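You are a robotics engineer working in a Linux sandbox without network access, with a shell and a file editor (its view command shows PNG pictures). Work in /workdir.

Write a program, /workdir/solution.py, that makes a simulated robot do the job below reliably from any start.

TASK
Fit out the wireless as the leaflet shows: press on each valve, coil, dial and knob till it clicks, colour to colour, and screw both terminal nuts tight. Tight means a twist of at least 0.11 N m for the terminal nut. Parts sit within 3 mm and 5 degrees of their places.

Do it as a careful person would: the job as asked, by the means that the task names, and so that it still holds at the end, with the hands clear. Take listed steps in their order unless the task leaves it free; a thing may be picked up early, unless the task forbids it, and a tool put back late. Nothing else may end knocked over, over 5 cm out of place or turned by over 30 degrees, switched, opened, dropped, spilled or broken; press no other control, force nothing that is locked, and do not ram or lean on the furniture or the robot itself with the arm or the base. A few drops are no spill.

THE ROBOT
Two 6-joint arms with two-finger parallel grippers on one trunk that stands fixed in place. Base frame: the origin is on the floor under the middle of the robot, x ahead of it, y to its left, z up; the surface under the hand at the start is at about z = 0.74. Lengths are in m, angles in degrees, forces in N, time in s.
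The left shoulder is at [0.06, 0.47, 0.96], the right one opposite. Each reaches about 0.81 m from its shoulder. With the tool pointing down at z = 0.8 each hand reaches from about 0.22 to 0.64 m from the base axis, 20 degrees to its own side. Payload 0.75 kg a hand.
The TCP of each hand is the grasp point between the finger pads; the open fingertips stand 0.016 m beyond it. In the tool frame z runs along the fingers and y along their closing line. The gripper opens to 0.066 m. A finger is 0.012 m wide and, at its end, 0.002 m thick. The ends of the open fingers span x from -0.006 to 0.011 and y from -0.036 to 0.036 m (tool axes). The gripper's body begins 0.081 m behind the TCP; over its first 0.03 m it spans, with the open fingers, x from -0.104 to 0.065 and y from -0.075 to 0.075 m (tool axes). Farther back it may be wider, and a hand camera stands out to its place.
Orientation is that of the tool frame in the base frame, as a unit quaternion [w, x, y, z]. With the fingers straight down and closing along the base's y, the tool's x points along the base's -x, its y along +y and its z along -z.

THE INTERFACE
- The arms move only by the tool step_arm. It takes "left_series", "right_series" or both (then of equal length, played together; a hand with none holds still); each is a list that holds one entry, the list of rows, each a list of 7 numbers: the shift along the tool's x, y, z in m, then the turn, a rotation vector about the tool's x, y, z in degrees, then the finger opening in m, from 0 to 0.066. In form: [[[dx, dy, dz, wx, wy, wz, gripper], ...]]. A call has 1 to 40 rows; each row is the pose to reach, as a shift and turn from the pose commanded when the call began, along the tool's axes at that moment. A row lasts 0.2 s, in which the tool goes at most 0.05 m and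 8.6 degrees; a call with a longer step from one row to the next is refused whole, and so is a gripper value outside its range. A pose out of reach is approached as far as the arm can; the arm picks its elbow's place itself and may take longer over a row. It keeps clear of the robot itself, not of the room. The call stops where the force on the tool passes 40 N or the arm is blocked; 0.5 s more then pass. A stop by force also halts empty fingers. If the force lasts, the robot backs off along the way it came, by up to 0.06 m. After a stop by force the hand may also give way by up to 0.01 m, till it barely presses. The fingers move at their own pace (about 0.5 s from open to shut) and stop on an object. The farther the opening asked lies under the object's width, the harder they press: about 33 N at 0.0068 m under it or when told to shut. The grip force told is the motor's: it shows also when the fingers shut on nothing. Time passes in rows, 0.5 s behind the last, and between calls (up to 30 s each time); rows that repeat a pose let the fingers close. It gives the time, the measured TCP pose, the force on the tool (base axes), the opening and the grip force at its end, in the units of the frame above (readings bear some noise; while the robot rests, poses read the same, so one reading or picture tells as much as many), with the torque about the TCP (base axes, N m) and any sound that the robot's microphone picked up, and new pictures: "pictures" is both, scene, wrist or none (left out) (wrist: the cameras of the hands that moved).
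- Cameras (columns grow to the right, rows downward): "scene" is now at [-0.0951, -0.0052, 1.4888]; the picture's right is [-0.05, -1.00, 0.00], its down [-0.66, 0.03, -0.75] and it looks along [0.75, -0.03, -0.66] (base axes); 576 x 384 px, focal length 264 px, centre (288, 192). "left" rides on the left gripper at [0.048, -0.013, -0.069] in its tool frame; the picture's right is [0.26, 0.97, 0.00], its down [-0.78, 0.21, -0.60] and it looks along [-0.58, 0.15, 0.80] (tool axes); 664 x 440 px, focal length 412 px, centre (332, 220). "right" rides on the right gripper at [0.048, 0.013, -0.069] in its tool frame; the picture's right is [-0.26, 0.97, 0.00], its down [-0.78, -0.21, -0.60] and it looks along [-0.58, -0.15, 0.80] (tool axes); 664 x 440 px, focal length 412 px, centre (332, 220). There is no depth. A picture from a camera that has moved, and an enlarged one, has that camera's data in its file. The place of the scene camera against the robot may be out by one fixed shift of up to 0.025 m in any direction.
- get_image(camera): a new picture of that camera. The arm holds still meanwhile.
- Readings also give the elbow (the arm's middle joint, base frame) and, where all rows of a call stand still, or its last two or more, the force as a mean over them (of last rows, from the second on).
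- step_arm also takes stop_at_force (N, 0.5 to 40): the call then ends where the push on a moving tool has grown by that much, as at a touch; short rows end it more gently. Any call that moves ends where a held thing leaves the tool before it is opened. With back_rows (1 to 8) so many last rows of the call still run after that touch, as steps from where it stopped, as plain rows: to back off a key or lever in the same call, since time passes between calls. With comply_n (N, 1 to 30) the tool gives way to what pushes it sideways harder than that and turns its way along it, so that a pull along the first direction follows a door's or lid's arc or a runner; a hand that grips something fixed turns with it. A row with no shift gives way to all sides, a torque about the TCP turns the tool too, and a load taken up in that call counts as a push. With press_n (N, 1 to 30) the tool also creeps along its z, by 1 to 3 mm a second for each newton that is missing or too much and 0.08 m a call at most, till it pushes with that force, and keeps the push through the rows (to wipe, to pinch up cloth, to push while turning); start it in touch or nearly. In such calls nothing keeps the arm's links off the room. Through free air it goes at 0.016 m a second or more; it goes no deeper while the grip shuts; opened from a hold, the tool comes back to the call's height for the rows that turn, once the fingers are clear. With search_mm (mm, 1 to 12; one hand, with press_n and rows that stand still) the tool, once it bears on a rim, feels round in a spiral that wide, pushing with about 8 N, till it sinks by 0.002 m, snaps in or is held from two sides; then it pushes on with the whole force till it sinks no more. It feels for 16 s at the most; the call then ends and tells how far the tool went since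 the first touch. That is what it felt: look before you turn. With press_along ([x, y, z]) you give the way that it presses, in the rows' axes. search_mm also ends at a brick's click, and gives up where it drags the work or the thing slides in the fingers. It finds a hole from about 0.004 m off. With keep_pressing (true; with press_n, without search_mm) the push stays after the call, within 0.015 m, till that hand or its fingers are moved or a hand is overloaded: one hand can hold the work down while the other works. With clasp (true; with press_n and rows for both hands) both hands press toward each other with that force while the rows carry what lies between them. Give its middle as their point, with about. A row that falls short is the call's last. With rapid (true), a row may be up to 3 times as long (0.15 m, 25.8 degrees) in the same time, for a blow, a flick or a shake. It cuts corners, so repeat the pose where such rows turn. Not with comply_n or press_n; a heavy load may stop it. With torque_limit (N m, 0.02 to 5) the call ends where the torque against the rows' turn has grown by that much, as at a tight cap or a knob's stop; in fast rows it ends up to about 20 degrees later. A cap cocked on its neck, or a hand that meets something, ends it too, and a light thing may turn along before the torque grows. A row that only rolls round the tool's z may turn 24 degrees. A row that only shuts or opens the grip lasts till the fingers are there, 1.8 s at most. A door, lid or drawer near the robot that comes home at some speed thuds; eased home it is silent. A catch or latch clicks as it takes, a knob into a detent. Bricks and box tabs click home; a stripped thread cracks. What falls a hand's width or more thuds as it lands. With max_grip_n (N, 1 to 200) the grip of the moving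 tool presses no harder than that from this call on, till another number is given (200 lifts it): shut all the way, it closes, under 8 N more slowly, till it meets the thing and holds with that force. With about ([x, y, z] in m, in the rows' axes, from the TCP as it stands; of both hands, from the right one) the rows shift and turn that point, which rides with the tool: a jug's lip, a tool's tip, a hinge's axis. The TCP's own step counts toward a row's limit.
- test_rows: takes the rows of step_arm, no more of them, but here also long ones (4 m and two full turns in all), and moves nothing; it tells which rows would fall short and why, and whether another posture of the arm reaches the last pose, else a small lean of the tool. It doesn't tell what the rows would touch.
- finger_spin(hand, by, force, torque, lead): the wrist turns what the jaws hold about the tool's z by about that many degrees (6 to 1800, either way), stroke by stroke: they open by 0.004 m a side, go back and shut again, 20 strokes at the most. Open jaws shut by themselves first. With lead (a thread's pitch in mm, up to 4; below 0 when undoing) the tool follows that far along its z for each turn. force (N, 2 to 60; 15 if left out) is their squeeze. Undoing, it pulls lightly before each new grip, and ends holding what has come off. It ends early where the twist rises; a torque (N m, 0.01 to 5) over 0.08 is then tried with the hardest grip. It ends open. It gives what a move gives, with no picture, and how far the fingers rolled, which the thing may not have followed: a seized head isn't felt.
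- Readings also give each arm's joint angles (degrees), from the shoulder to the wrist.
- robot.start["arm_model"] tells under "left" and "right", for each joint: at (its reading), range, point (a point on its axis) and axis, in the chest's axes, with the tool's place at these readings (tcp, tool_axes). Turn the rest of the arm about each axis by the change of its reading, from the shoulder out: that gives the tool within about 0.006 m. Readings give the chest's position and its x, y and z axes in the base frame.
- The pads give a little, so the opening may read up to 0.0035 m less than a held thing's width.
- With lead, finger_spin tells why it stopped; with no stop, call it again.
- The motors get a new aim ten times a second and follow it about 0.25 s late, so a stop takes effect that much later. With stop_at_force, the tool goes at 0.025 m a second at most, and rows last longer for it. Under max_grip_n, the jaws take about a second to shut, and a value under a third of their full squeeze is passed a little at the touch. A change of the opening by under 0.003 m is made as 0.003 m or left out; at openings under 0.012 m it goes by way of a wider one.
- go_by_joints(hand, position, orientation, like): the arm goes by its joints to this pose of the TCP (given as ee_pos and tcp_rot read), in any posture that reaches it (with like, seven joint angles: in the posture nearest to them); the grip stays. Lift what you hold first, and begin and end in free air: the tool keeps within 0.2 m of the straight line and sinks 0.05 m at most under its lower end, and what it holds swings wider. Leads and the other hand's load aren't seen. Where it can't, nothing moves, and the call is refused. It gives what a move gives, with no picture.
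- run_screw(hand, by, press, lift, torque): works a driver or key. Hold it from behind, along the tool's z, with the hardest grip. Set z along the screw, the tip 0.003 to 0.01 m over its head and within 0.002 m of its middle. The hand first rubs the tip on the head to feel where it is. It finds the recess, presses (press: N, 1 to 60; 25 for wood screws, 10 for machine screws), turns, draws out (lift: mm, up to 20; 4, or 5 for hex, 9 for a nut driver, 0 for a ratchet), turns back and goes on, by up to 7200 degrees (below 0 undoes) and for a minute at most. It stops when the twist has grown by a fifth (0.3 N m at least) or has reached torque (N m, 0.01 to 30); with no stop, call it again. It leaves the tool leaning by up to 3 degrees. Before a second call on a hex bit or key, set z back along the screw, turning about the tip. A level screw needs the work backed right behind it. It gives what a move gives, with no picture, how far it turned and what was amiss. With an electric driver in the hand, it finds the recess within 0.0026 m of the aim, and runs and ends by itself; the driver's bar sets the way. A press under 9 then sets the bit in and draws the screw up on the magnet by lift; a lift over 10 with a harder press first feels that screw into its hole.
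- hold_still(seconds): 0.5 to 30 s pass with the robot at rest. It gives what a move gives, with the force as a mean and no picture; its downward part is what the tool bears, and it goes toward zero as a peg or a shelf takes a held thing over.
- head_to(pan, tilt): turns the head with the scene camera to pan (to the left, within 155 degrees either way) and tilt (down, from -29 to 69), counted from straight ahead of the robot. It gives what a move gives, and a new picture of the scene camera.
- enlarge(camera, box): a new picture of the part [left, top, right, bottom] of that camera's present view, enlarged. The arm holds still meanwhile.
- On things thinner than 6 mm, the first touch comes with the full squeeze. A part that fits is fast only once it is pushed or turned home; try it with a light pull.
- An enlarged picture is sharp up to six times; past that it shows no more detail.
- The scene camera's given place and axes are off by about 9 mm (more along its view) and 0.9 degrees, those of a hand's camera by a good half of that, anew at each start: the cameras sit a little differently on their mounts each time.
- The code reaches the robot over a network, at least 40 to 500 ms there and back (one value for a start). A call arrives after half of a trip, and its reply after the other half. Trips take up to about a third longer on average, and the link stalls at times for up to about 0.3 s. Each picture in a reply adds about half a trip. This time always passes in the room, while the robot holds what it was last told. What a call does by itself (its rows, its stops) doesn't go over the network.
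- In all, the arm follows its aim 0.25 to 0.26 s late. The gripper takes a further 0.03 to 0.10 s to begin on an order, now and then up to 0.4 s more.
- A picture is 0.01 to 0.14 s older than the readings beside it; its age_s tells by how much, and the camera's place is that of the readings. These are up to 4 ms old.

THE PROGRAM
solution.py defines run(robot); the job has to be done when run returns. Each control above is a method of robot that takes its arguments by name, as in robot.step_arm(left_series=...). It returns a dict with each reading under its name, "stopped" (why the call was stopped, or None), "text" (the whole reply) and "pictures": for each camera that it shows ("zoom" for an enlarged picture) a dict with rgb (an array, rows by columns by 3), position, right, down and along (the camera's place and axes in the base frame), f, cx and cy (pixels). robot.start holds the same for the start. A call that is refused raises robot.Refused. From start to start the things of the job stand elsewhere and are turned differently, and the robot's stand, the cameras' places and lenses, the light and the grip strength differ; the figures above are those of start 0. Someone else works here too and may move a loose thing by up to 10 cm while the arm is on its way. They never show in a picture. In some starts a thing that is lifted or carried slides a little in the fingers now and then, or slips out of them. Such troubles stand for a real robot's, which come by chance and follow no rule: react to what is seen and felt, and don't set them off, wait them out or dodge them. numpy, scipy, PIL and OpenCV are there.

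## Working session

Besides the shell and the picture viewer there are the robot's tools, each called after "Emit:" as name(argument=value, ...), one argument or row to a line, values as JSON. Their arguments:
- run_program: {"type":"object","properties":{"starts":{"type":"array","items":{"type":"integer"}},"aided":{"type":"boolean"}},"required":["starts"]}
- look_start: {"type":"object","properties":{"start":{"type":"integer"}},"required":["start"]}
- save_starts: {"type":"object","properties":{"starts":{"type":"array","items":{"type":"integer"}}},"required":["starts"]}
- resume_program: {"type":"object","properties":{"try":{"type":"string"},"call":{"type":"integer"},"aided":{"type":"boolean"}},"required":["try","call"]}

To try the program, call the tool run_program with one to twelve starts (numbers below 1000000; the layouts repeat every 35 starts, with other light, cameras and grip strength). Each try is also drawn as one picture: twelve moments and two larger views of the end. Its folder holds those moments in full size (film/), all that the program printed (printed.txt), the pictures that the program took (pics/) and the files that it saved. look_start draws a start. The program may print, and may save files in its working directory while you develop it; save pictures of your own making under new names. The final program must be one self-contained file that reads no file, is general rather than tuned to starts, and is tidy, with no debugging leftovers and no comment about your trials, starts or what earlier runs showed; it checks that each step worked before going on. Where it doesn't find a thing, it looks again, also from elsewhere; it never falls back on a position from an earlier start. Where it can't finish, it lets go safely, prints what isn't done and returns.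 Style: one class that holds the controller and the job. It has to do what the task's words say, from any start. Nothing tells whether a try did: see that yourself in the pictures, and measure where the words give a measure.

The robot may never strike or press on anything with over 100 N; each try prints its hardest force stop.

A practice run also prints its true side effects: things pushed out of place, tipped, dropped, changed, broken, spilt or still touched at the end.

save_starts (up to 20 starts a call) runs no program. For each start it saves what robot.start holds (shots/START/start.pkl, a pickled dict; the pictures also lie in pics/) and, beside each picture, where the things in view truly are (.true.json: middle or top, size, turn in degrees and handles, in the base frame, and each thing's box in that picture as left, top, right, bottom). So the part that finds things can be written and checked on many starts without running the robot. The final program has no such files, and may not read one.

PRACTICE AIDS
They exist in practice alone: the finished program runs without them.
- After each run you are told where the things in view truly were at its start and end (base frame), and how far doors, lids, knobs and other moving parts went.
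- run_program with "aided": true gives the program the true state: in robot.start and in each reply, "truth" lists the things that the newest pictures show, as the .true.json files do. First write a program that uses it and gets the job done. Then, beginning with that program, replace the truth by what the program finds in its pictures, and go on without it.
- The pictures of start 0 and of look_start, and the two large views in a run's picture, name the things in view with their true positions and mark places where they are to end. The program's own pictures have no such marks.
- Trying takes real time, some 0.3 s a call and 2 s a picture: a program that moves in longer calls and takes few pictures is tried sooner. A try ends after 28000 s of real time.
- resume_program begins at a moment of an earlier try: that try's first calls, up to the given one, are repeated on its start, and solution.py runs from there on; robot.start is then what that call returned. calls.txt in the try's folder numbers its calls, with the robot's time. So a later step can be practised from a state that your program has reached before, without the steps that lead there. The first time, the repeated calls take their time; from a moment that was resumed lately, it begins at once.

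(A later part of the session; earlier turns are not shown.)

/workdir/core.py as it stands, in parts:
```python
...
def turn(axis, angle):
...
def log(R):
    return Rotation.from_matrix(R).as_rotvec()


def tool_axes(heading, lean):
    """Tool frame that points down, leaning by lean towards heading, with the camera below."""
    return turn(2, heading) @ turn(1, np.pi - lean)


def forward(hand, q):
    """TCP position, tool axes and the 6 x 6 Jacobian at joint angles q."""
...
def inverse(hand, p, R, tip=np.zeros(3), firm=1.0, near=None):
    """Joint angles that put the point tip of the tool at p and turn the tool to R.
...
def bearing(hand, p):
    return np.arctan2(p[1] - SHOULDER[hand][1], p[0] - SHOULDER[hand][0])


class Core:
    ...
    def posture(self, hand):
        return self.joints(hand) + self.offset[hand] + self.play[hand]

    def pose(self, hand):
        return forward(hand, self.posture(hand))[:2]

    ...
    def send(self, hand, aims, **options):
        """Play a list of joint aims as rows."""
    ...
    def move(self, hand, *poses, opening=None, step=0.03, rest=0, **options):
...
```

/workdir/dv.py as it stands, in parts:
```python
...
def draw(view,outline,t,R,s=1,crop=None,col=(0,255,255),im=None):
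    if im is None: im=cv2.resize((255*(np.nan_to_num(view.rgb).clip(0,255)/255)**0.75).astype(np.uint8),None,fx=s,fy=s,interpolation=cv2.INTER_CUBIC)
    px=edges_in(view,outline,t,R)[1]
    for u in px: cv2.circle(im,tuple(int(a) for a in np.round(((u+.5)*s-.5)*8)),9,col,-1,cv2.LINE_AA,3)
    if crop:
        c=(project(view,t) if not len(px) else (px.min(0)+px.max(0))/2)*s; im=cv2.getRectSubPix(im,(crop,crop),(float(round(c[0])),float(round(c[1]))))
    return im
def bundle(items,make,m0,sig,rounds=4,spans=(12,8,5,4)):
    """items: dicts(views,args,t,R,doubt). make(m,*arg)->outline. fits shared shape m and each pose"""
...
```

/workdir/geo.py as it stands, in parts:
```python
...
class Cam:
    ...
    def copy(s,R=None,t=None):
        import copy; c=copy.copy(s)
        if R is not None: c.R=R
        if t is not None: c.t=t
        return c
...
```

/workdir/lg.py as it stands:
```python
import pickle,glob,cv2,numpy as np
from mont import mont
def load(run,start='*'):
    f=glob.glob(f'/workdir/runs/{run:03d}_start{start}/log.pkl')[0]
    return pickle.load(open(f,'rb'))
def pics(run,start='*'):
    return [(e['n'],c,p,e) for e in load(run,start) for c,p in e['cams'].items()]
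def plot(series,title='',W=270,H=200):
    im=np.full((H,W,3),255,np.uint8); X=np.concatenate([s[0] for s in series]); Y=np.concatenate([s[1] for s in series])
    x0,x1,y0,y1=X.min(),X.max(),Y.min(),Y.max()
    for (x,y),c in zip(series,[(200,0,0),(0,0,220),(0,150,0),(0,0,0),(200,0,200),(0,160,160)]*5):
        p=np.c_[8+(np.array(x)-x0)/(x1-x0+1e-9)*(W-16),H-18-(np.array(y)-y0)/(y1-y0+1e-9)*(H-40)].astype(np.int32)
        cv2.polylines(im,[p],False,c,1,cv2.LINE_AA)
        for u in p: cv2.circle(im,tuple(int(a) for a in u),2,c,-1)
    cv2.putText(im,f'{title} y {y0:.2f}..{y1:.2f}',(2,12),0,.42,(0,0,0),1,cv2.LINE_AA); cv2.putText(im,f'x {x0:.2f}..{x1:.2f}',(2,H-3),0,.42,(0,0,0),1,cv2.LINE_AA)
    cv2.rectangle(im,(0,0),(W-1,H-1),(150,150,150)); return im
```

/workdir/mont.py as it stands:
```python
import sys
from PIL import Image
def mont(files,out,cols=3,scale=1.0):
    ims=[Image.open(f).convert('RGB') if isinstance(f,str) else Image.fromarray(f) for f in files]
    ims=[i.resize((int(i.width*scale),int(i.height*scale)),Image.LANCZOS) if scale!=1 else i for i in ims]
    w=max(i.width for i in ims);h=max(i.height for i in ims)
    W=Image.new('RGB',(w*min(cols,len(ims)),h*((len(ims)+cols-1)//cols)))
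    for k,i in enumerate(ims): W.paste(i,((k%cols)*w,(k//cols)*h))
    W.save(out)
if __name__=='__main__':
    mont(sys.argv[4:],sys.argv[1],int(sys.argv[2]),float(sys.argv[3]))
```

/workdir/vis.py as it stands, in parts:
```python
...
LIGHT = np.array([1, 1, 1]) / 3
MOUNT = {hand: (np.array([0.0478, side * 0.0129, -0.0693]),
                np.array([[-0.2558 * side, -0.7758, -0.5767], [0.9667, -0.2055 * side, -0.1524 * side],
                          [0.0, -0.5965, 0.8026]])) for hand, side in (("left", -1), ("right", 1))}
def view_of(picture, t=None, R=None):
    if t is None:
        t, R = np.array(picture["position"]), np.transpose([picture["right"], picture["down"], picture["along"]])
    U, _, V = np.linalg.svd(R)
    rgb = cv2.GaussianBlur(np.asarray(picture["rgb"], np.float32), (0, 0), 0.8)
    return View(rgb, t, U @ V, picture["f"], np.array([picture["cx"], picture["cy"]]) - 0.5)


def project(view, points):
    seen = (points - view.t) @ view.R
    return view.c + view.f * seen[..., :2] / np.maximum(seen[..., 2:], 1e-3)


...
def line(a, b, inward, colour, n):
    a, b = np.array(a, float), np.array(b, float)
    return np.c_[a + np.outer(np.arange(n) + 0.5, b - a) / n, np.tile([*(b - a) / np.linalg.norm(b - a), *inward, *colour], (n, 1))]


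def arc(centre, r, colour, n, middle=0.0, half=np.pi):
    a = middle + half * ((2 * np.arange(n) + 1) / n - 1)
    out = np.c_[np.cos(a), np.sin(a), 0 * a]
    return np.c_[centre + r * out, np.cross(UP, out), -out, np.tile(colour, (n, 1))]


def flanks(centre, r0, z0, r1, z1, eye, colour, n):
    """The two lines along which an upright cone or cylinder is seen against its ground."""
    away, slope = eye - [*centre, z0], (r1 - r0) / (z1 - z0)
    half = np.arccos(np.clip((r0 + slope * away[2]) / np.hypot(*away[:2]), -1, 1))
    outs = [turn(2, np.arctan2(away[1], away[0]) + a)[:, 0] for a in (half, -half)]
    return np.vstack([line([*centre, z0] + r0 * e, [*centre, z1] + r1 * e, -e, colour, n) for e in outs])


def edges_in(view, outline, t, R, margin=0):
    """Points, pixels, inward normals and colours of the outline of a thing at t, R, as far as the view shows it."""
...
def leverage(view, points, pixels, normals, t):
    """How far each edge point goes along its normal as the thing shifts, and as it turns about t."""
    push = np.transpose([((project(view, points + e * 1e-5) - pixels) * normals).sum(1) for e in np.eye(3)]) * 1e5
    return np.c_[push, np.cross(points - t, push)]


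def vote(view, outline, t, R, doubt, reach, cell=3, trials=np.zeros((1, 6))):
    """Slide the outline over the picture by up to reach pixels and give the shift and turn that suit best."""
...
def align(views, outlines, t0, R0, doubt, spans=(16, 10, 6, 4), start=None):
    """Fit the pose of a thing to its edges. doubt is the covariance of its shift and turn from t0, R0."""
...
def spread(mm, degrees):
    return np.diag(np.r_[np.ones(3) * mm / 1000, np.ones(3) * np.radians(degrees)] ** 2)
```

View /workdir/v/a.png

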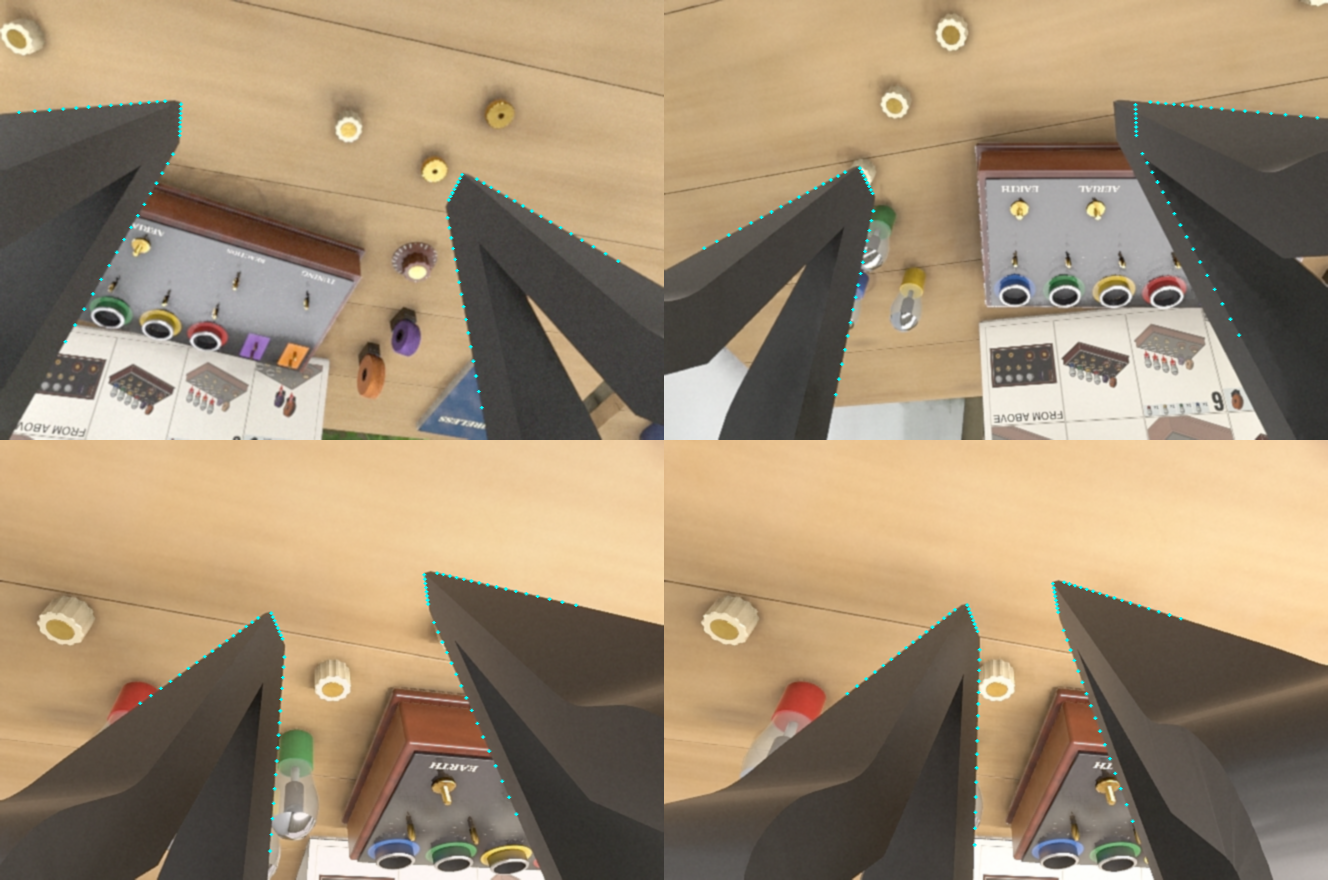

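```bash
cd /workdir
cat > shapes.py <<'E'
from vis import *

RED, YELLOW, GREEN, BLUE = (1, -0.5, -0.5), (0.5, 0.5, -1), (-0.7, 1, -0.3), (-0.8, -0.2, 1)
ORANGE, PURPLE, BRASS, WOOD = (0.8, 0, -0.8), (0.3, -1, 0.7), (0.7, 0.3, -1), (1, -0.4, -0.6)
PANEL = 52.0
COLUMNS = (-35, 23, 81, 139)
SOCKETS = {colour: (x, 62) for colour, x in zip((RED, YELLOW, GREEN, BLUE), COLUMNS)}
PATCHES = {ORANGE: (-148, 62), PURPLE: (-96, 62)}
KNOB_SPINDLES = [(x, 10) for x in COLUMNS]
DIAL_SPINDLES = [(-128, -48), (-45, -48)]
POSTS = [(60, -60), (135, -60)]


def facing(centre, eye):
    return np.arctan2(eye[1] - centre[1], eye[0] - centre[0])


def unhidden(table, eye, pillars):
    """The edge points that no pillar (x, y, radius, foot, top) hides from the eye."""
    x, y, r, foot, top = np.transpose(pillars)[..., None]
    sight = eye - table[:, :3]
    low, high = np.sort(np.clip((np.array([foot, top]) - table[:, 2]) / (sight[:, 2] + 1e-9), 0, 1), axis=0)
    dx, dy = table[:, 0] - x, table[:, 1] - y
    k = np.clip(-(dx * sight[:, 0] + dy * sight[:, 1]) / (sight[:, :2] ** 2).sum(1), low, high)
    return table[~((np.hypot(dx + k * sight[:, 0], dy + k * sight[:, 1]) < r) & (high > low)).any(0)]


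def wireless_outline(eye, pillars=(), m=(24.7, 18, 15.25, 11, 2.8, 2.6, 8.1, 4.2, 13.7, 24.2, 168, 93, 178.5, 103.5, 2.5, 9.5, 1.3, 16.5, 21, 1.7)):
    dr, so, si, sh, sr, tr, wr, wh, cw, cl, pw, pd, bw, bd, pr, pp, tipr, tiph, posth, postr = m
    edges, pillars = [], list(pillars)
    for colour, at in SOCKETS.items():
        edges += [arc([*at, PANEL], dr, colour, 36), arc([*at, PANEL + sh], si, -LIGHT, 28),
                  arc([*at, PANEL + sh], so, LIGHT, 12, facing(at, eye) + np.pi, np.pi / 2)]
        pillars.append((*at, so - 0.6, PANEL, PANEL + sh - 0.6))
    for at in KNOB_SPINDLES + DIAL_SPINDLES:
        edges += [flanks(at, sr, PANEL + 2, sr, PANEL + 11, eye, BRASS, 4), arc([*at, PANEL + tiph], tipr, BRASS, 4, facing(at, eye) + np.pi, 1.2)]
        pillars.append((*at, sr - 0.4, PANEL, PANEL + 13))
    for at in POSTS:
        edges += [arc([*at, PANEL + wh], wr, BRASS, 12, facing(at, eye) + np.pi, np.pi / 2),
                  flanks(at, tr, PANEL + 12, tr, PANEL + 18, eye, BRASS, 3), arc([*at, PANEL + posth], postr, BRASS, 4, facing(at, eye) + np.pi, 1.2)]
        pillars.append((*at, tr - 0.3, PANEL, PANEL + 19))
    for s in (1, -1):
        for colour, (x, y) in PATCHES.items():
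            edges += [line([x + s * cw, y - cl, PANEL], [x + s * cw, y + cl, PANEL], [-s, 0, 0], colour, 10),
                      line([x - cw, y + s * cl, PANEL], [x + cw, y + s * cl, PANEL], [0, -s, 0], colour, 7)]
            pillars.append((x, y + s * pp, pr, PANEL, PANEL + 12))
        zx, zy = PANEL - 3 * (s * eye[:2] > (pw, pd))
        edges += [line([s * pw, -pd, zx], [s * pw, pd, zx], [s, 0, 0], WOOD, 24), line([-pw, s * pd, zy], [pw, s * pd, zy], [0, s, 0], WOOD, 40)]
        if s * eye[0] > bw:
            edges.append(line([s * bw, -98, 0], [s * bw, 98, 0], [s, 0, 0], LIGHT, 20))
        if s * eye[1] > bd:
            edges.append(line([-173, s * bd, 0], [173, s * bd, 0], [0, s, 0], LIGHT, 30))
    return unhidden(np.vstack(edges), eye, pillars)


def finger_outline(opening):
    edges = []
    for s in (1, -1):
        def at(x, y, z):
            return x, s * (opening * 500 + y), z
        edges += [line(at(8.2, 0.1, 16.1), at(-0.2, -0.2, 15.6), [0, s, 0], -LIGHT, 8),
                  line(at(-2.2, 0.0, 13.6), at(-18.1, 4.3, -29.4), [0, s, 0], -LIGHT, 16),
                  line(at(8.65, 2.0, 14.2), at(15.25, 16.5, -18.8), [-1, 0, 0], -LIGHT, 16)]
    return lambda eye: np.vstack(edges)


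def blank(view, points):
    """Make the view blind where the hull of these points stands."""
    hull = cv2.convexHull(np.int32(np.clip(project(view, points), -20000, 20000)))
    cv2.fillConvexPoly(view.rgb, hull, (np.nan,) * 3)


def finger_hulls(opening):
    corners = np.array([[-2.5, -0.8, 16.5], [9.5, -0.8, 17], [9.5, 2.5, 17], [-29, 6, -55], [18, 19, -20], [21, 42, -38], [-29, 42, -55]])
    return [(corners + [0, opening * 500, 0]) * [1, s, 1] / 1000 for s in (1, -1)]
E
cat > k5.py <<'E'
from shapes import *; from dv import *
from dev import q2R
class R_:
    def __init__(s,e): s.start=e
def joints(e,h):
    c=Core.__new__(Core); c.reply=e; return c.joints(h)
def mount_from(h,ps):
    views=[view_of(p,*MOUNT[h]) for p,w in ps]; outs=[finger_outline(w) for p,w in ps]; dbt=spread(3.5,0.4); z,I=np.zeros(3),np.eye(3)
    x=vote(views[0],outs[0],z,I,dbt,60,trials=np.outer(np.arange(-9,10,3)/1000,np.r_[MOUNT[h][1][:,2],0,0,0]))
    f=align(views,outs,z,I,dbt,(10,6,4,4),x); return (f.R.T@(MOUNT[h][0]-f.t),f.R.T@MOUNT[h][1]),f
if __name__=='__main__':
  A=[]
  for n in range(35):
    s=pickle.load(open(f'shots/{n}/start.pkl','rb'))
    for h in MOUNT:
        mt,f=mount_from(h,[(s['pictures'][h],s[h+'_gripper_width'])]); A.append([f.agree,*f.shift[:3]*1000,*np.degrees(f.shift[3:])])
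  A=np.array(A); print(np.sort(A[:,0])[:10],A.mean(0),A.std(0))
  s=pickle.load(open(f'shots/10/start.pkl','rb'))
  M={}
  M['left'],f=mount_from('left',[(s['pictures']['left'],.066)]+[(p,.066) for n,c,p,e in pics(7) if c=='left' and n<30]); print(f.agree,f.shift*1000)
  M['right'],f=mount_from('right',[(p,e['right_gripper_width']) for n,c,p,e in pics(13) if n in (3,5)]); print(f.agree,f.shift*1000)
  pickle.dump(M,open('M10.pkl','wb'))
  for h in M: print(h,(M[h][0]-MOUNT[h][0])*1000,np.degrees(log(M[h][1]@MOUNT[h][1].T)))
  out=[]
  for n,c,p,e in pics(13)[:5]+[x for x in pics(14) if x[0]==13]:
    v=view_of(p,*M[c]); o=v.rgb.copy()
    for H in finger_hulls(e['right_gripper_width']): blank(v,H)
    o[...,2][np.isnan(v.rgb[...,0])]+=100; out.append(o.clip(0,255).astype(np.uint8))
  mont(out,'v/a.png',3,0.6)
E
time python3 k5.py
```

```text
[0.39 0.57 0.61 0.67 0.69 0.69 0.69 0.7  0.71 0.71] [ 0.77 -0.27  0.06  1.12  0.05 -0.15 -0.06] [0.07 4.46 3.41 4.8  0.29 0.22 0.4 ]
0.6535846857897105 [ 5.37  4.64 -0.19  7.22 -2.74  3.54]
0.8106671644529388 [ -3.48   4.65  -0.81  -2.66   2.82 -15.91]
left [-5.62 -5.29  0.2 ] [-0.41  0.16 -0.2 ]
right [ 3.53 -3.65  0.98] [ 0.15 -0.16  0.91]
real	0m4.275s
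user	0m3.015s
sys	0m0.300s
```

View /workdir/v/a.png

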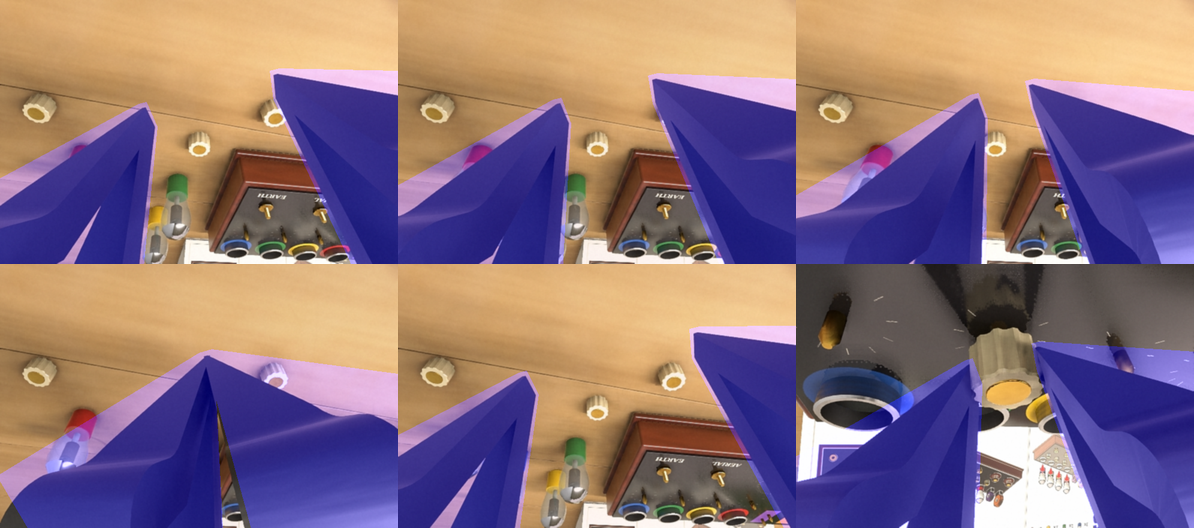

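```bash
cd /workdir && python3 - <<'E'
s=open('shapes.py').read()
a=s.index('def finger_hulls')
s=s[:a]+'''def finger_hulls(opening):
    wedge = [[-2.5, -0.8, 16.5], [9.5, -0.8, 17], [9.5, 2.5, 17], [-29, 6, -55], [16.5, 18, -20], [-29, 42, -55]]
    root = [[16.5, 18, -20], [17.5, 30, -27], [17.5, 50, -35], [10, 50, -50], [-29, 6, -55], [-29, 50, -55]]
    return [(np.array(corners) + [0, opening * 500, 0]) * [1, s, 1] / 1000 for corners in (wedge, root) for s in (1, -1)]
'''
open('shapes.py','w').write(s)
E
cat > sight.py <<'E'
from shapes import *

OFFSET, PLAY, CAMERA = ({hand: slice(k + 18 * i, k + 6 + 18 * i) for i, hand in enumerate(SHOULDER)} for k in (0, 6, 12))
WIRELESS = slice(36, 39)
PLAY_SIZE = np.radians([0.15, 0.15, 0.2, 0.4, 0.6, 0.3])


def carried(lever):
    """Maps a shift and turn at one point to the shift and turn that they bring about at lever from it."""
    M = np.eye(6)
    M[:3, 3:] = np.cross(np.eye(3), lever).T
    return M


class Sight(Core):
    def __init__(self, robot):
        super().__init__(robot)
        self.state = np.zeros(39)
        arm = np.r_[np.radians([1.2, 1.0, 1.2, 2.5, 2.5, 2.5]), PLAY_SIZE, [0.0007] * 3, np.radians([0.3] * 3)]
        self.doubt = np.diag(np.r_[arm, arm, 0.02, 0.02, 0.05] ** 2)
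        self.offset = {h: self.state[OFFSET[h]] for h in SHOULDER}
        self.play = {h: self.state[PLAY[h]] for h in SHOULDER}
        self.mount = dict(MOUNT)
        self.last_seen = {h: self.joints(h) for h in SHOULDER}
        self.pillars = []

    def wireless(self):
        x, y, heading = self.state[WIRELESS]
        return np.array([x, y, TABLE]), turn(2, heading)

    def camera(self, hand):
        """The place and axes of a hand's camera in the tool frame."""
        (t, R), error = self.mount[hand], self.state[CAMERA[hand]]
        return t + error[:3], exp(error[3:]) @ R

    def age(self, hand):
        """Let the play that was last seen in the joints fade with the way they have gone since."""
        q, k = self.joints(hand), PLAY[hand]
        keep = np.exp(-np.linalg.norm(q - self.last_seen[hand]) / 0.8 - 0.01)
        self.state[k] *= keep
        self.doubt[k] *= keep
        self.doubt[:, k] *= keep
        self.doubt[k, k] += np.diag(PLAY_SIZE**2) * (1 - keep**2)
        self.last_seen[hand] = q

    def placed(self, hand, view):
        """A view given in the tool frame, put into the base frame."""
        p, R = self.pose(hand)
        return view._replace(t=p + R @ view.t, R=R @ view.R)

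    def hand_view(self, hand, picture):
        view = view_of(picture, *self.camera(hand))
        for hull in finger_hulls(self.reply[hand + "_gripper_width"]):
            blank(view, hull)
        return view

    def seeming(self, hand, t):
        """How errors in the state make a thing at t seem shifted and turned to a hand's camera."""
        p, R, J = forward(hand, self.posture(hand))
        H = np.zeros((6, 39))
        H[:, OFFSET[hand]] = H[:, PLAY[hand]] = -carried(t - p) @ J
        H[:, CAMERA[hand]] = -carried(t - p - R @ self.camera(hand)[0]) @ np.kron(np.eye(2), R)
        return H

    def sight(self, hand, view):
        """Correct the arm's errors and the place of the wireless by a view of the hand's camera."""
        self.age(hand)
        view, (t, R) = self.placed(hand, view), self.wireless()
        H = self.seeming(hand, t)
        H[[0, 1, 5], WIRELESS] = np.eye(3)
        S = H @ self.doubt @ H.T + spread(0.1, 0.03)
        outline = lambda eye: wireless_outline(eye, self.pillars)
        points, pixels, normals, _ = edges_in(view, outline, t, R)
        if len(points) < 30:
            return None
        J = leverage(view, points, pixels, normals, t)
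        blur = np.sqrt(((J @ S) * J).sum(1).mean())
        start = None
        if blur > 6:
            axis = np.r_[np.cross(view.R[:, 2], t - view.t), view.R[:, 2]]
            turns = np.radians(np.arange(-6, 6.1, 1.5) if blur > 12 else [0])
            start = vote(view, outline, t, R, S, min(90, 4 * blur), trials=np.outer(turns, axis))
        fit = align([view], [outline], t, R, S * 4, (16, 10, 6, 4, 4), start)
        gain = np.linalg.inv(S)
        self.last = fit, view, blur, fit.shift @ gain @ fit.shift
        if fit.agree < 0.4:
            return None
        K = self.doubt @ H.T @ gain
        self.state += K @ fit.shift
        self.doubt -= K @ (S - np.linalg.inv(fit.weight / 4 + gain)) @ K.T
        return fit
E
cat > k6.py <<'E'
from sight import *; from dv import *
import types,time
M=pickle.load(open('M10.pkl','rb')); L=load(7)
x=Sight(types.SimpleNamespace(start=L[0])); x.mount=M; x.state[WIRELESS]=[0.6,-0.02,np.radians(-88)]
for run in (7,13,14):
  for n,c,p,e in pics(run):
    if c not in M or (run==7 and (n in (3,38,39) or n>40)) or (run==13 and n<21) or (run==14 and n not in (9,12,13,16,28,32,36,37,40,42,43,44,46)): continue
    x.reply=e; v=x.hand_view(c,p); t0=time.time(); x.age(c); p0,R0=x.pose(c); w0=x.wireless()[0]
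    if run==14: blank(v,np.array([[7+a,b,z] for a in(-18,18) for b in (-14,14) for z in (-3,22)])/1000)
    f=x.sight(c,v); p1,R1=x.pose(c)
    print(run,n,c[0],'ok' if f else 'NO',x.last[0].count,'%.2f blur %.1f chi %.0f'%(x.last[0].agree,*x.last[2:]),((p1-p0-x.wireless()[0]+w0)*1000).round(1),np.degrees(log(R1@R0.T)).round(1),'play',np.degrees(x.play[c]).round(1),'%.1fs'%(time.time()-t0))
  if run==7: pickle.dump((x.state.copy(),x.doubt.copy()),open('S10.pkl','wb'))
  for h in M: print(h,np.degrees(x.offset[h]),x.state[CAMERA[h]][:3]*1000,np.degrees(x.state[CAMERA[h]][3:]))
  print(x.state[WIRELESS]*[1000,1000,57.3])
E
python3 k6.py
```

```text
7 5 r ok 435 0.74 blur 39.9 chi 3 [ 6.1  6.6 -2.4] [ 1.8  0.9 -2.6] play [-0.   0.   0.   0.  -0.1  0. ] 0.4s
7 6 r ok 415 0.72 blur 6.6 chi 1 [ 1.2 -1.6  1. ] [0.1 0.2 0.6] play [-0.  -0.  -0.   0.1  0.  -0. ] 0.1s
7 7 r ok 199 0.59 blur 8.6 chi 53 [-6.4  7.5  8.7] [-1.7  1.2 -3.5] play [ 0.  -0.2 -0.3  0.   1.4  0.2] 0.1s
7 8 r ok 358 0.62 blur 7.1 chi 9 [ 2.  -3.8 -1.7] [ 0.1 -0.   0.9] play [-0.2 -0.1 -0.1  0.2  0.6 -0.1] 0.1s
7 9 r ok 329 0.69 blur 4.7 chi 43 [ 2.4 -1.6 -4.2] [-0.3 -1.1  1.6] play [ 0.   0.1  0.1 -0.  -0.4  0.1] 0.0s
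7 10 r ok 314 0.75 blur 7.1 chi 10 [ 0.8  0.  -1.2] [ 0.6 -0.5  0.3] play [ 0.1  0.1  0.2  0.1 -0.7  0.2] 0.1s
7 11 r ok 239 0.66 blur 8.1 chi 4 [ 0.7  1.6 -1.1] [-0.  -0.2  0.1] play [ 0.1  0.1  0.  -0.2 -0.5  0. ] 0.1s
7 12 r ok 390 0.73 blur 7.4 chi 5 [ 1.5  0.5 -2. ] [ 0.3 -0.6  0.6] play [ 0.1  0.1  0.1 -0.1 -0.8 -0.1] 0.1s
7 13 r ok 409 0.74 blur 7.1 chi 1 [ 0.8  0.9 -0.5] [ 0.3 -0.2 -0. ] play [ 0.   0.1  0.1  0.  -0.6 -0. ] 0.1s
7 14 r ok 450 0.78 blur 5.7 chi 4 [-0.7  1.3 -1.5] [ 0.   0.2 -0.4] play [ 0.1  0.2  0.1 -0.  -0.4  0.2] 0.0s
7 15 r ok 289 0.72 blur 10.1 chi 10 [-0.7  0.6 -1.2] [ 0.3 -0.2 -0.1] play [ 0.   0.   0.2  0.3 -0.5 -0.2] 0.1s
7 16 r ok 346 0.72 blur 6.4 chi 12 [-0.4 -1.4  2.2] [ 0.   0.1 -0.2] play [-0.1 -0.2  0.1  0.1  0.2 -0.4] 0.1s
7 17 r ok 369 0.67 blur 5.0 chi 9 [ 2.5 -1.3  0.2] [ 0.3 -0.   0.2] play [-0.3 -0.1  0.1  0.  -0.3 -0.4] 0.0s
7 18 r ok 485 0.73 blur 5.1 chi 7 [-0.8 -2.5 -1.1] [-0.1  0.1 -0.1] play [-0.2 -0.1  0.2  0.  -0.  -0.2] 0.0s
7 19 r ok 542 0.73 blur 5.8 chi 7 [-0.6 -1.2 -2.4] [-0.1 -0.1  0.3] play [-0.1  0.   0.3 -0.1 -0.4 -0.3] 0.0s
7 21 l ok 505 0.76 blur 33.1 chi 4 [ 1.7  4.3 -3.7] [-3.   1.3 -0.1] play [ 0.   0.   0.  -0.1 -0.1  0. ] 0.5s
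7 22 l ok 381 0.72 blur 6.2 chi 3 [0.5 0.2 0.8] [-0.1  0.4 -0. ] play [ 0.   0.  -0.  -0.1  0.   0.1] 0.1s
7 23 l ok 200 0.76 blur 8.1 chi 3 [ 1.  -1.3 -2.3] [-0.5 -0.1 -0.1] play [ 0.   0.1  0.1 -0.2 -0.4  0.1] 0.1s
7 24 l ok 358 0.69 blur 6.7 chi 2 [-0.5 -1.4  0.3] [0.1 0.  0.1] play [-0.1  0.1 -0.   0.  -0.2 -0. ] 0.1s
7 25 l ok 271 0.72 blur 4.5 chi 24 [-1.4 -0.7  2.1] [-0.2  0.9  0.6] play [ 0.1  0.1 -0.1 -0.4  0.3  0.1] 0.0s
7 26 l ok 403 0.74 blur 6.4 chi 2 [ 0.   0.  -0.6] [-0.1 -0.2 -0.2] play [-0.   0.  -0.  -0.1  0.   0.1] 0.1s
7 27 l ok 135 0.71 blur 7.8 chi 1 [-0.5 -0.4  0.5] [0.  0.  0.2] play [-0.1 -0.  -0.  -0.   0.1 -0.2] 0.1s
7 28 l ok 368 0.78 blur 7.2 chi 0 [ 0.2 -0.3 -0.4] [ 0.  -0.1  0.1] play [-0.   0.   0.   0.1 -0.1 -0.1] 0.1s
7 29 l ok 458 0.76 blur 6.4 chi 7 [-0.8 -0.7 -0. ] [0.3 0.5 0. ] play [ 0.   0.  -0.1 -0.1  0.2  0.1] 0.1s
7 30 l ok 381 0.80 blur 5.3 chi 1 [0.3 0.  0.1] [-0.  -0.1 -0.1] play [ 0.   0.  -0.  -0.1  0.1  0.2] 0.1s
7 31 l ok 200 0.66 blur 9.7 chi 1 [-0.  -0.9 -0. ] [-0. -0. -0.] play [-0.1  0.1 -0.1  0.  -0.  -0. ] 0.1s
7 32 l ok 423 0.69 blur 6.3 chi 0 [ 0.3 -0.1  0.2] [ 0.  -0.1  0. ] play [-0.   0.  -0.   0.1 -0.  -0.1] 0.1s
7 33 l ok 367 0.68 blur 5.0 chi 2 [ 1.8  0.5 -0.1] [ 0.  -0.2 -0.1] play [ 0.1  0.1 -0.   0.2 -0.2  0.1] 0.0s
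7 34 l ok 384 0.72 blur 5.1 chi 1 [ 0.3 -0.8  0.6] [-0.1 -0.  -0.1] play [ 0.   0.  -0.1  0.  -0.1  0.1] 0.0s
7 35 l ok 408 0.72 blur 5.8 chi 5 [ 1.  -0.4  0.6] [-0.1  0.2  0. ] play [ 0.1  0.1 -0.2 -0.1  0.2  0.1] 0.0s
left [ 1.49 -0.11  0.61 -3.53 -0.89  1.11] [0.58 0.08 0.71] [ 0.03 -0.2  -0.03]
right [-0.76  0.46 -0.44  1.8  -0.45  1.75] [-0.26 -0.78 -0.37] [-0.51  0.06  0.13]
[596.65 -26.14 -85.5 ]
13 21 r ok 327 0.66 blur 7.5 chi 6 [ 0.3  1.7 -0.7] [ 0.2  0.1 -0.1] play [ 0.1  0.2  0.   0.2 -0.3 -0. ] 0.1s
13 24 r ok 373 0.69 blur 7.2 chi 2 [ 0.8  0.3 -1.3] [-0.1 -0.4  0.1] play [ 0.1  0.1  0.1 -0.2 -0.5  0. ] 0.1s
13 27 r ok 211 0.71 blur 8.1 chi 5 [-0.7  1.1  0.4] [ 0.3  0.4 -0.3] play [ 0.1  0.1 -0.1  0.3 -0.   0.1] 0.1s
13 30 r ok 179 0.68 blur 9.5 chi 3 [-0.2  1.2 -0. ] [ 0.1 -0.2 -0.1] play [ 0.2  0.1 -0.  -0.1 -0.3  0.3] 0.1s
left [ 1.52 -0.14  0.67 -3.51 -0.92  1.18] [0.6  0.17 0.71] [ 0.06 -0.2  -0.04]
right [-0.69  0.57 -0.75  1.66 -0.27  1.97] [ 0.04 -0.53  0.36] [-0.66  0.07  0.1 ]
[596.69 -25.82 -85.54]
14 9 r ok 88 0.67 blur 7.5 chi 4 [ 0.2  0.2 -0.8] [-0.2 -0.1 -0.1] play [ 0.2  0.2 -0.1 -0.3 -0.2  0.3] 0.1s
14 12 r ok 99 0.69 blur 2.9 chi 3 [-0.2 -0.3  0.3] [-0.1  0.1 -0.1] play [ 0.2  0.2 -0.2 -0.4 -0.   0.4] 0.0s
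14 13 r ok 84 0.67 blur 3.9 chi 3 [0.2 0.7 0. ] [ 0.2 -0.  -0.1] play [ 0.2  0.2 -0.2 -0.3 -0.1  0.5] 0.0s
14 16 r ok 99 0.64 blur 5.2 chi 30 [-0.1 -0.2  2.1] [ 0.8  0.7 -0.4] play [-0.1  0.1 -0.3  0.7  0.2  0.4] 0.0s
14 28 r ok 78 0.69 blur 5.3 chi 23 [ 0.4  0.3 -1.6] [-0.6 -0.4  0.3] play [ 0.1  0.3 -0.3 -0.1  0.   0.3] 0.0s
14 32 r ok 98 0.63 blur 6.1 chi 18 [0.1 0.2 1.6] [ 0.8  0.5 -0.4] play [-0.2  0.2 -0.4  0.8  0.2  0.2] 0.1s
14 36 r ok 101 0.63 blur 4.5 chi 1 [ 0.  -0.4 -0.1] [-0.   0.1 -0. ] play [-0.2  0.2 -0.4  0.8  0.2  0.1] 0.0s
14 37 r ok 98 0.65 blur 3.6 chi 32 [-0.2  0.4 -1.1] [-0.7 -0.4  0.4] play [ 0.1  0.2 -0.4  0.   0.1  0. ] 0.0s
14 40 r ok 96 0.67 blur 3.3 chi 4 [ 0.6 -0.8 -0.4] [-0.2 -0.1 -0.1] play [ 0.   0.3 -0.3 -0.2  0.1  0.1] 0.0s
14 42 r ok 88 0.65 blur 3.7 chi 6 [-0.9  1.3  0.1] [0.1 0.  0. ] play [ 0.1  0.2 -0.3 -0.2  0.   0.2] 0.0s
14 43 r ok 89 0.65 blur 2.5 chi 1 [-0.   0.1 -0.2] [ 0.  -0.1  0.1] play [ 0.1  0.2 -0.2 -0.1 -0.1  0.2] 0.0s
14 44 r ok 90 0.65 blur 2.5 chi 1 [-0.   0.2 -0.1] [-0.1 -0.1  0. ] play [ 0.2  0.2 -0.1 -0.2 -0.1  0.2] 0.0s
14 46 r ok 88 0.65 blur 2.4 chi 1 [ 0.   0.3 -0.1] [ 0.1 -0.1  0. ] play [ 0.2  0.1 -0.1 -0.2 -0.3  0.2] 0.0s
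left [ 1.42 -0.21  0.79 -3.48 -0.96  1.31] [0.64 0.34 0.72] [ 0.11 -0.21 -0.07]
right [-0.69  0.23 -0.2   1.75 -0.39  2.27] [-0.06 -0.05  0.77] [-0.54  0.05  0.02]
[595.46 -26.56 -85.76]
```

```bash
cd /workdir
sed -e 's/x.state\[WIRELESS\]=\[0.6,-0.02,np.radians(-88)\]/x.state[WIRELESS]=[0.593,-0.027,np.radians(-86)]; x.doubt[WIRELESS,WIRELESS]=np.diag([3e-4,3e-4,.005])**2/' -e 's/if run==7: pickle/if run==13: pickle/' k6.py > k7.py && python3 k7.py | grep -v '^[0-9]' | head -6
cat > xp.py <<'E'
import pickle,time
from sight import *
np.set_printoptions(precision=2,suppress=True,linewidth=200)
D=np.radians
C10=np.array([0.593,-0.027,0.74]); RC10=turn(2,D(-86))
def minlean(h,P,tip,lim=0.57,lo=0):
    for t in range(lo,80):
        R=tool_axes(bearing(h,P),D(t))
        if np.linalg.norm(P-R@tip-HAND*R[:,2]-SHOULDER[h])<lim: return t
class X(Sight):
    def __init__(s,robot):
        s.log=[]; s.n=0
        super().__init__(robot)
        import atexit; atexit.register(s.save)
        s.truth=[]; s.seetruth(robot.start); s.truth0=robot.start.get('truth')
    def seetruth(s,r):
        if r.get('truth'): s.truth=r['truth']
    def thing(s,name,near=None):
        c=[t for t in s.truth if name in t['name']]
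        if near is not None: c.sort(key=lambda t:np.linalg.norm(np.array(t['centre'])[:2]-np.array(near)[:2]))
        return c[0] if c else dict(centre=[0,0,0],tilt=-1,yaw=0,foot_top_z=[0,0])
    def call(s,name,**k):
        r=super().call(name,**k); s.n+=1; s.seetruth(r)
        e={a:b for a,b in r.items() if a!='pictures'}; e['n']=s.n; e['name']=name; e['args']=k
        e['cams']=dict(r.get('pictures') or {}); e['aim']=dict(s.aim); e['pose']={h:s.pose(h) for h in SHOULDER}; e['mount']={h:s.camera(h) for h in SHOULDER}; e['state']=s.state.copy(); s.log.append(e)
        return r
    def save(s): pickle.dump(s.log,open('log.pkl','wb'))
    def extra(s):
        r=s.reply
        return ' '.join(l for l in r['text'].split('\n') if not l.startswith(('t:','left_','right_','left joints','right joints','chest','head','pictures','stops so')))
    def known10(s):
        a,b=pickle.load(open('/workdir/S10.pkl','rb')); s.state[:]=a; s.doubt[:]=b; s.mount=pickle.load(open('/workdir/M10.pkl','rb'))
        for h in SHOULDER: s.state[PLAY[h]]=0; s.last_seen[h]+=9; s.age(h)
    def ch(s,a,b,c):
        t,R=s.wireless(); return t+R@np.array([a,b,c])/1000
    def zoomat(s,h,P,w):
        p,R=s.pose(h); t,M=s.camera(h)
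        u,v=project(View(None,p+R@t,R@M,411.7,np.array([331.5,219.5])),np.array(P))
        u=np.clip(u,w,664-w); v=np.clip(v,w*440/664,440-w*440/664)
        r=s.call('enlarge',camera=h,box=[int(u-w),int(v-w*440/664),int(u+w),int(v+w*440/664)]); s.log[-1]['hand']=h; s.log[-1]['at']=P; return r
    def goto(x,h,P,R,tip,**k): return x.move(h,inverse(h,P,R,tip),**k)
    def point(x,h,tip):
        p,R=x.pose(h); return p+R@tip
    def shove(x,h,F,tip,rows=3,**k):
        p,R,J=forward(h,x.posture(h)); Jp=J[:3]+np.cross(J[3:].T,R@tip).T
        dq=Jp.T@F/STIFFNESS
        return x.send(h,[x.aim[h]+dq*min(1,(i+1)/rows) for i in range(rows+1)],**k)
    def grip(x,h,w,**k):
        x.opening[h]=w; return x.send(h,[x.aim[h]]*3,**k)
    def look(x,h,hide=None):
        r=x.reply if h in (x.reply.get('pictures') or {}) else x.call('get_image',camera=h)
        v=x.hand_view(h,r['pictures'][h])
        if hide is not None: blank(v,hide)
        return x.sight(h,v)
    def pick(x,h,name,K,lean,gh,tip,opening=0.05,az=None,zoom=110,up=0.09):
        K=np.r_[K[:2],0.74]; R=tool_axes(bearing(h,K) if az is None else az,D(lean))
        p0,R0=x.pose(h); x.move(h,(np.r_[p0[:2],max(p0[2],0.9)],R0),inverse(h,np.r_[K[:2],0.9],R,tip),inverse(h,K+(gh+0.05)*UP,R,tip),opening=opening)
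        x.goto(h,K+(gh+0.03)*UP,R,tip,step=0.01,rest=1,pictures='wrist'); K[:2]=x.thing(name,K)['centre'][:2]; x.zoomat(h,K+gh*0.7*UP,zoom)
        x.goto(h,K+(gh+0.008)*UP,R,tip,step=0.005); x.goto(h,K+(gh+0.002)*UP,R,tip,step=0.005); x.goto(h,K+gh*UP,R,tip,step=0.005,rest=1,pictures='wrist')
        e=x.point(h,tip)-K-gh*UP
        x.grip(h,0.0,pictures='wrist'); p,R0=x.pose(h); th=x.thing(name,K); base=R0.T@(np.r_[th['centre'][:2],0.74]-p)
        print(x.n,'picked',name,'err',e*1000,'base',base*1000,'w',x.reply[h+'_gripper_width'],'tilt',th['tilt']); base[1]=0
        x.move(h,(p+up*UP,R0),pictures='wrist'); x.zoomat(h,x.point(h,base)+gh*0.7*UP,zoom)
        return base,R0
    def tell(x,h,name,S,base,tag):
        k=x.thing(name,S); r=x.reply; t=x.thing('wireless')
        print(x.n,tag,'est',np.round((x.point(h,base)-S)*1000,1),'true',np.round((np.r_[k['centre'][:2],k['foot_top_z'][0]]-S)*1000,1),'yaw',k['yaw'],'tilt',k['tilt'],'F',r[h+'_ft_force'],'Tz',r[h+'_wrist_torque'][2],'w',r[h+'_gripper_width'],x.extra()[:260])
E
cat > solution.py <<'E'
import sys; sys.path.insert(0,'/workdir')
from xp import *
def run(robot):
    x=X(robot); x.known10()
    x.move('right',(np.array([0.35,-0.35,1.0]),tool_axes(0,0.2)))
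    h='left'; tip=np.array([0.002,0,0.010]); N='nut'
    base,R0=x.pick(h,N,[0.386,0.185],8,0.011,tip)
    P=np.array([0.36,0.0,0.74]); R=turn(2,bearing(h,P)-bearing(h,[0.386,0.185]))@R0
    x.goto(h,P+0.06*UP,R,base); x.goto(h,P+0.008*UP,R,base,step=0.01); x.goto(h,P-0.001*UP,R,base,step=0.003,pictures='wrist'); x.tell(h,N,P,base,'set')
    x.grip(h,0.045); x.goto(h,P+0.1*UP,R,base); x.move(h,(np.array([0.35,0.35,1.0]),tool_axes(0,0.2)))
    h='right'; tip=np.array([0.0005,0,0.010])
    base,R0=x.pick(h,N,P,0,0.011,tip)
    S=x.ch(135,-60,52); R=turn(2,bearing(h,S)-bearing(h,P))@R0
    x.move(h,inverse(h,P+0.12*UP,R0,base),inverse(h,S+0.06*UP,R,base))
    hide=np.array([[a,b,z] for a in(-15,15) for b in (-14,14) for z in (3,22)])/1000
    for z in (0.035,0.028,0.026):
        x.goto(h,x.ch(135,-60,52)+z*UP,R,base,step=0.005,rest=1,pictures='wrist'); f=x.look(h,hide); x.tell(h,N,S,base,f'hover {x.last[0].agree:.2f}')
    S=x.ch(135,-60,52)
    for z in (0.021,0.017,0.013,0.008):
        x.goto(h,S+z*UP,R,base,step=0.002,rest=1,pictures='wrist'); x.tell(h,N,S,base,'down')
        if x.point(h,base)[2]-S[2]>z+0.003: break
    print('spin at',x.n)
    for k in range(6):
        r=x.call('finger_spin',hand=h,by=360 if k<2 else 1080,lead=1.0,torque=0.15); print(x.extra()[:500]); x.call('get_image',camera=h); x.tell(h,N,S,base,'spun')
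        if 'tight' in r['text'] or 'twist' in r['text']: break
E
```

```text
left [ 1.32 -0.36  1.07 -3.58 -0.99  1.04] [ 1.23 -0.33  0.67] [-0.02 -0.32 -0.01]
right [-0.69  0.22 -0.01  1.87 -0.44  1.97] [ 1.21  0.01 -0.41] [-0.41 -0.15  0.04]
[593.64 -26.8  -85.59]
left [ 1.34 -0.36  1.07 -3.56 -0.99  1.11] [ 1.2  -0.23  0.68] [ 0.01 -0.31 -0.02]
right [-0.64  0.39 -0.37  1.74 -0.25  2.15] [ 1.67  0.25 -0.19] [-0.53 -0.19  0.01]
[593.74 -26.7  -85.64]
```

Emit:
run_program(
  starts=[10],
  aided=true,
)

```text
start 10: the program ran to its end; ended at 239 s after 45 calls; force stops 0; side effects: wireless nut0 is still touched; picture: runs/015_start10/film.png
truly, at the start (base frame, m): valve wireless middle [0.593, -0.027, 0.776], turned -86.0 degrees; red valve middle [0.554, -0.4, 0.784], turned -103.0 degrees; yellow valve middle [0.675, -0.288, 0.784], turned -107.0 degrees; green valve middle [0.585, -0.273, 0.784], turned -67.0 degrees; blue valve middle [0.623, -0.354, 0.784], turned -113.0 degrees; orange coil middle [0.654, 0.221, 0.777], turned -83.0 degrees; purple coil middle [0.721, 0.328, 0.77], turned -85.0 degrees; large brown dial middle [0.535, 0.239, 0.752], turned -75.0 degrees; large brown dial middle [0.47, 0.341, 0.752], turned -116.0 degrees; small cream knob middle [0.434, -0.194, 0.749], turned -104.0 degrees; small cream knob middle [0.499, -0.263, 0.749], turned -80.0 degrees; small cream knob middle [0.484, -0.439, 0.749], turned -89.0 degrees; small cream knob middle [0.465, 0.26, 0.749], turned -56.0 degrees; terminal nut middle [0.386, 0.185, 0.748], turned -65.0 degrees; terminal nut middle [0.568, 0.385, 0.748], turned -101.0 degrees
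truly, at the end (base frame, m): valve wireless middle [0.593, -0.027, 0.776], turned -86.0 degrees; red valve middle [0.554, -0.4, 0.784], turned -103.0 degrees; yellow valve middle [0.675, -0.288, 0.784], turned -107.0 degrees; green valve middle [0.585, -0.273, 0.784], turned -67.0 degrees; blue valve middle [0.623, -0.354, 0.784], turned -113.0 degrees; orange coil middle [0.654, 0.221, 0.777], turned -83.0 degrees; purple coil middle [0.721, 0.328, 0.77], turned -85.0 degrees; large brown dial middle [0.535, 0.239, 0.752], turned -75.0 degrees; large brown dial middle [0.47, 0.341, 0.752], turned -116.0 degrees; small cream knob middle [0.434, -0.194, 0.749], turned -104.0 degrees; small cream knob middle [0.499, -0.263, 0.749], turned -80.0 degrees; small cream knob middle [0.484, -0.439, 0.749], turned -89.0 degrees; small cream knob middle [0.465, 0.26, 0.749], turned -56.0 degrees; terminal nut middle [0.542, -0.166, 0.813], turned 36.0 degrees; terminal nut middle [0.568, 0.385, 0.748], turned -101.0 degrees; leaflet middle [0.848, -0.006, 0.873], turned -86.0 degrees

13 set est [ 2.1 -0.8 -0.3] true [1. 0. 0.] yaw -81.0 tilt 0 F [1.6, -0.9, 9.4] Tz 0.02 w 0.0248 
23 picked nut err [-0.38 -0.05 -2.92] base [ 0.7   3.38 18.67] w 0.0241 tilt 0
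27 hover 0.68 est [-0.9  1.2 33.6] true [-4.2  1.9 33. ] yaw -104.0 tilt 0 F [-2.6, -2.9, 3.0] Tz -0.02 w 0.0241 
28 hover 0.68 est [-0.6  1.8 28.1] true [-3.2  1.9 28. ] yaw -104.0 tilt 0 F [3.4, 2.9, 3.4] Tz -0.01 w 0.0241 
29 hover 0.69 est [ 0.2  0.6 26.1] true [-3.2  0.9 26. ] yaw -104.0 tilt 0 F [2.6, 1.7, 4.5] Tz 0.0 w 0.0241 
30 down est [ 0.1 -0.8 20.5] true [-2.4 -0.1 20. ] yaw -104.0 tilt 0 F [-1.5, -1.8, 3.1] Tz -0.01 w 0.0241 
31 down est [ 0.5 -0.4 17.3] true [-2.4 -0.1 17. ] yaw -104.0 tilt 0 F [-11.3, -6.5, 2.0] Tz -0.01 w 0.0241 
32 down est [ 0.9 -0.5 14.5] true [-1.4 -0.1 14. ] yaw -104.0 tilt 0 F [-14.4, -10.8, 5.0] Tz -0.01 w 0.0241 
33 down est [ 1.1 -0.5 14.3] true [-1.4 -0.1 14. ] yaw -104.0 tilt 0 F [5.2, 2.3, 17.3] Tz 0.02 w 0.0241 
spin at 33
fingers rolled: 206.0 strokes: 6 stopped: the arm has no room for the strokes
35 spun est [-1.9 -1.8 -2.6] true [-1.4 -0.1 14. ] yaw 51.0 tilt 0 F [-13.2, -6.8, -0.1] Tz 0.07 w 0.0218 fingers rolled: 206.0 strokes: 6 stopped: the arm has no room for the strokes
fingers rolled: 3.0 strokes: 3 stopped: the arm has no room for the strokes
37 spun est [-2.  -1.7 -0.1] true [-1.4 -0.1 14. ] yaw 50.0 tilt 0 F [13.9, 9.6, 1.9] Tz 0.04 w 0.0224 fingers rolled: 3.0 strokes: 3 stopped: the arm has no room for the strokes
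fingers rolled: 3.0 strokes: 3 stopped: the arm has no room for the strokes
39 spun est [-3.4 -2.1 -1.4] true [-1.4 -0.1 14. ] yaw 49.0 tilt 0 F [7.4, 6.2, 0.3] Tz -0.01 w 0.0221 fingers rolled: 3.0 strokes: 3 stopped: the arm has no room for the strokes
fingers rolled: 3.0 strokes: 3 stopped: the arm has no room for the strokes
41 spun est [-3.9 -2.2 -1.7] true [-1.4 -0.1 14. ] yaw 48.0 tilt 0 F [-0.3, 0.0, -0.7] Tz 0.05 w 0.0218 fingers rolled: 3.0 strokes: 3 stopped: the arm has no room for the strokes
fingers rolled: 14.0 strokes: 3 stopped: the arm has no room for the strokes
43 spun est [-4.7 -4.1 -2. ] true [-2.4 -0.1 13. ] yaw 37.0 tilt 0 F [18.8, 10.6, 1.5] Tz 0.09 w 0.0224 fingers rolled: 14.0 strokes: 3 stopped: the arm has no room for the strokes
fingers rolled: 3.0 strokes: 3 stopped: the arm has no room for the strokes
45 spun est [-4.5 -1.9 -1.4] true [-2.4 -0.1 13. ] yaw 37.0 tilt 0 F [-6.7, -4.0, 0.1] Tz 0.06 w 0.0224 fingers rolled: 3.0 strokes: 3 stopped: the arm has no room for the strokes
```

```bash
cd /workdir && head -1 runs/015_start10/printed.txt; python3 - <<'E'
from lg import *
P=pics(15)
print([(n,c) for n,c,p,e in P])
mont([p['rgb'] for n,c,p,e in P if n in (4,10,19,25,29,35)],'v/a.png',3,0.8)
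E
```

```text
8 picked nut err [-0.67 -0.36 -1.1 ] base [ 4.65  0.19 19.99] w 0.0248 tilt 0
[(3, 'left'), (4, 'zoom'), (7, 'left'), (8, 'left'), (9, 'left'), (10, 'zoom'), (13, 'left'), (18, 'right'), (19, 'zoom'), (22, 'right'), (23, 'right'), (24, 'right'), (25, 'zoom'), (27, 'right'), (28, 'right'), (29, 'right'), (30, 'right'), (31, 'right'), (32, 'right'), (33, 'right'), (35, 'right'), (37, 'right'), (39, 'right'), (41, 'right'), (43, 'right'), (45, 'right')]
```

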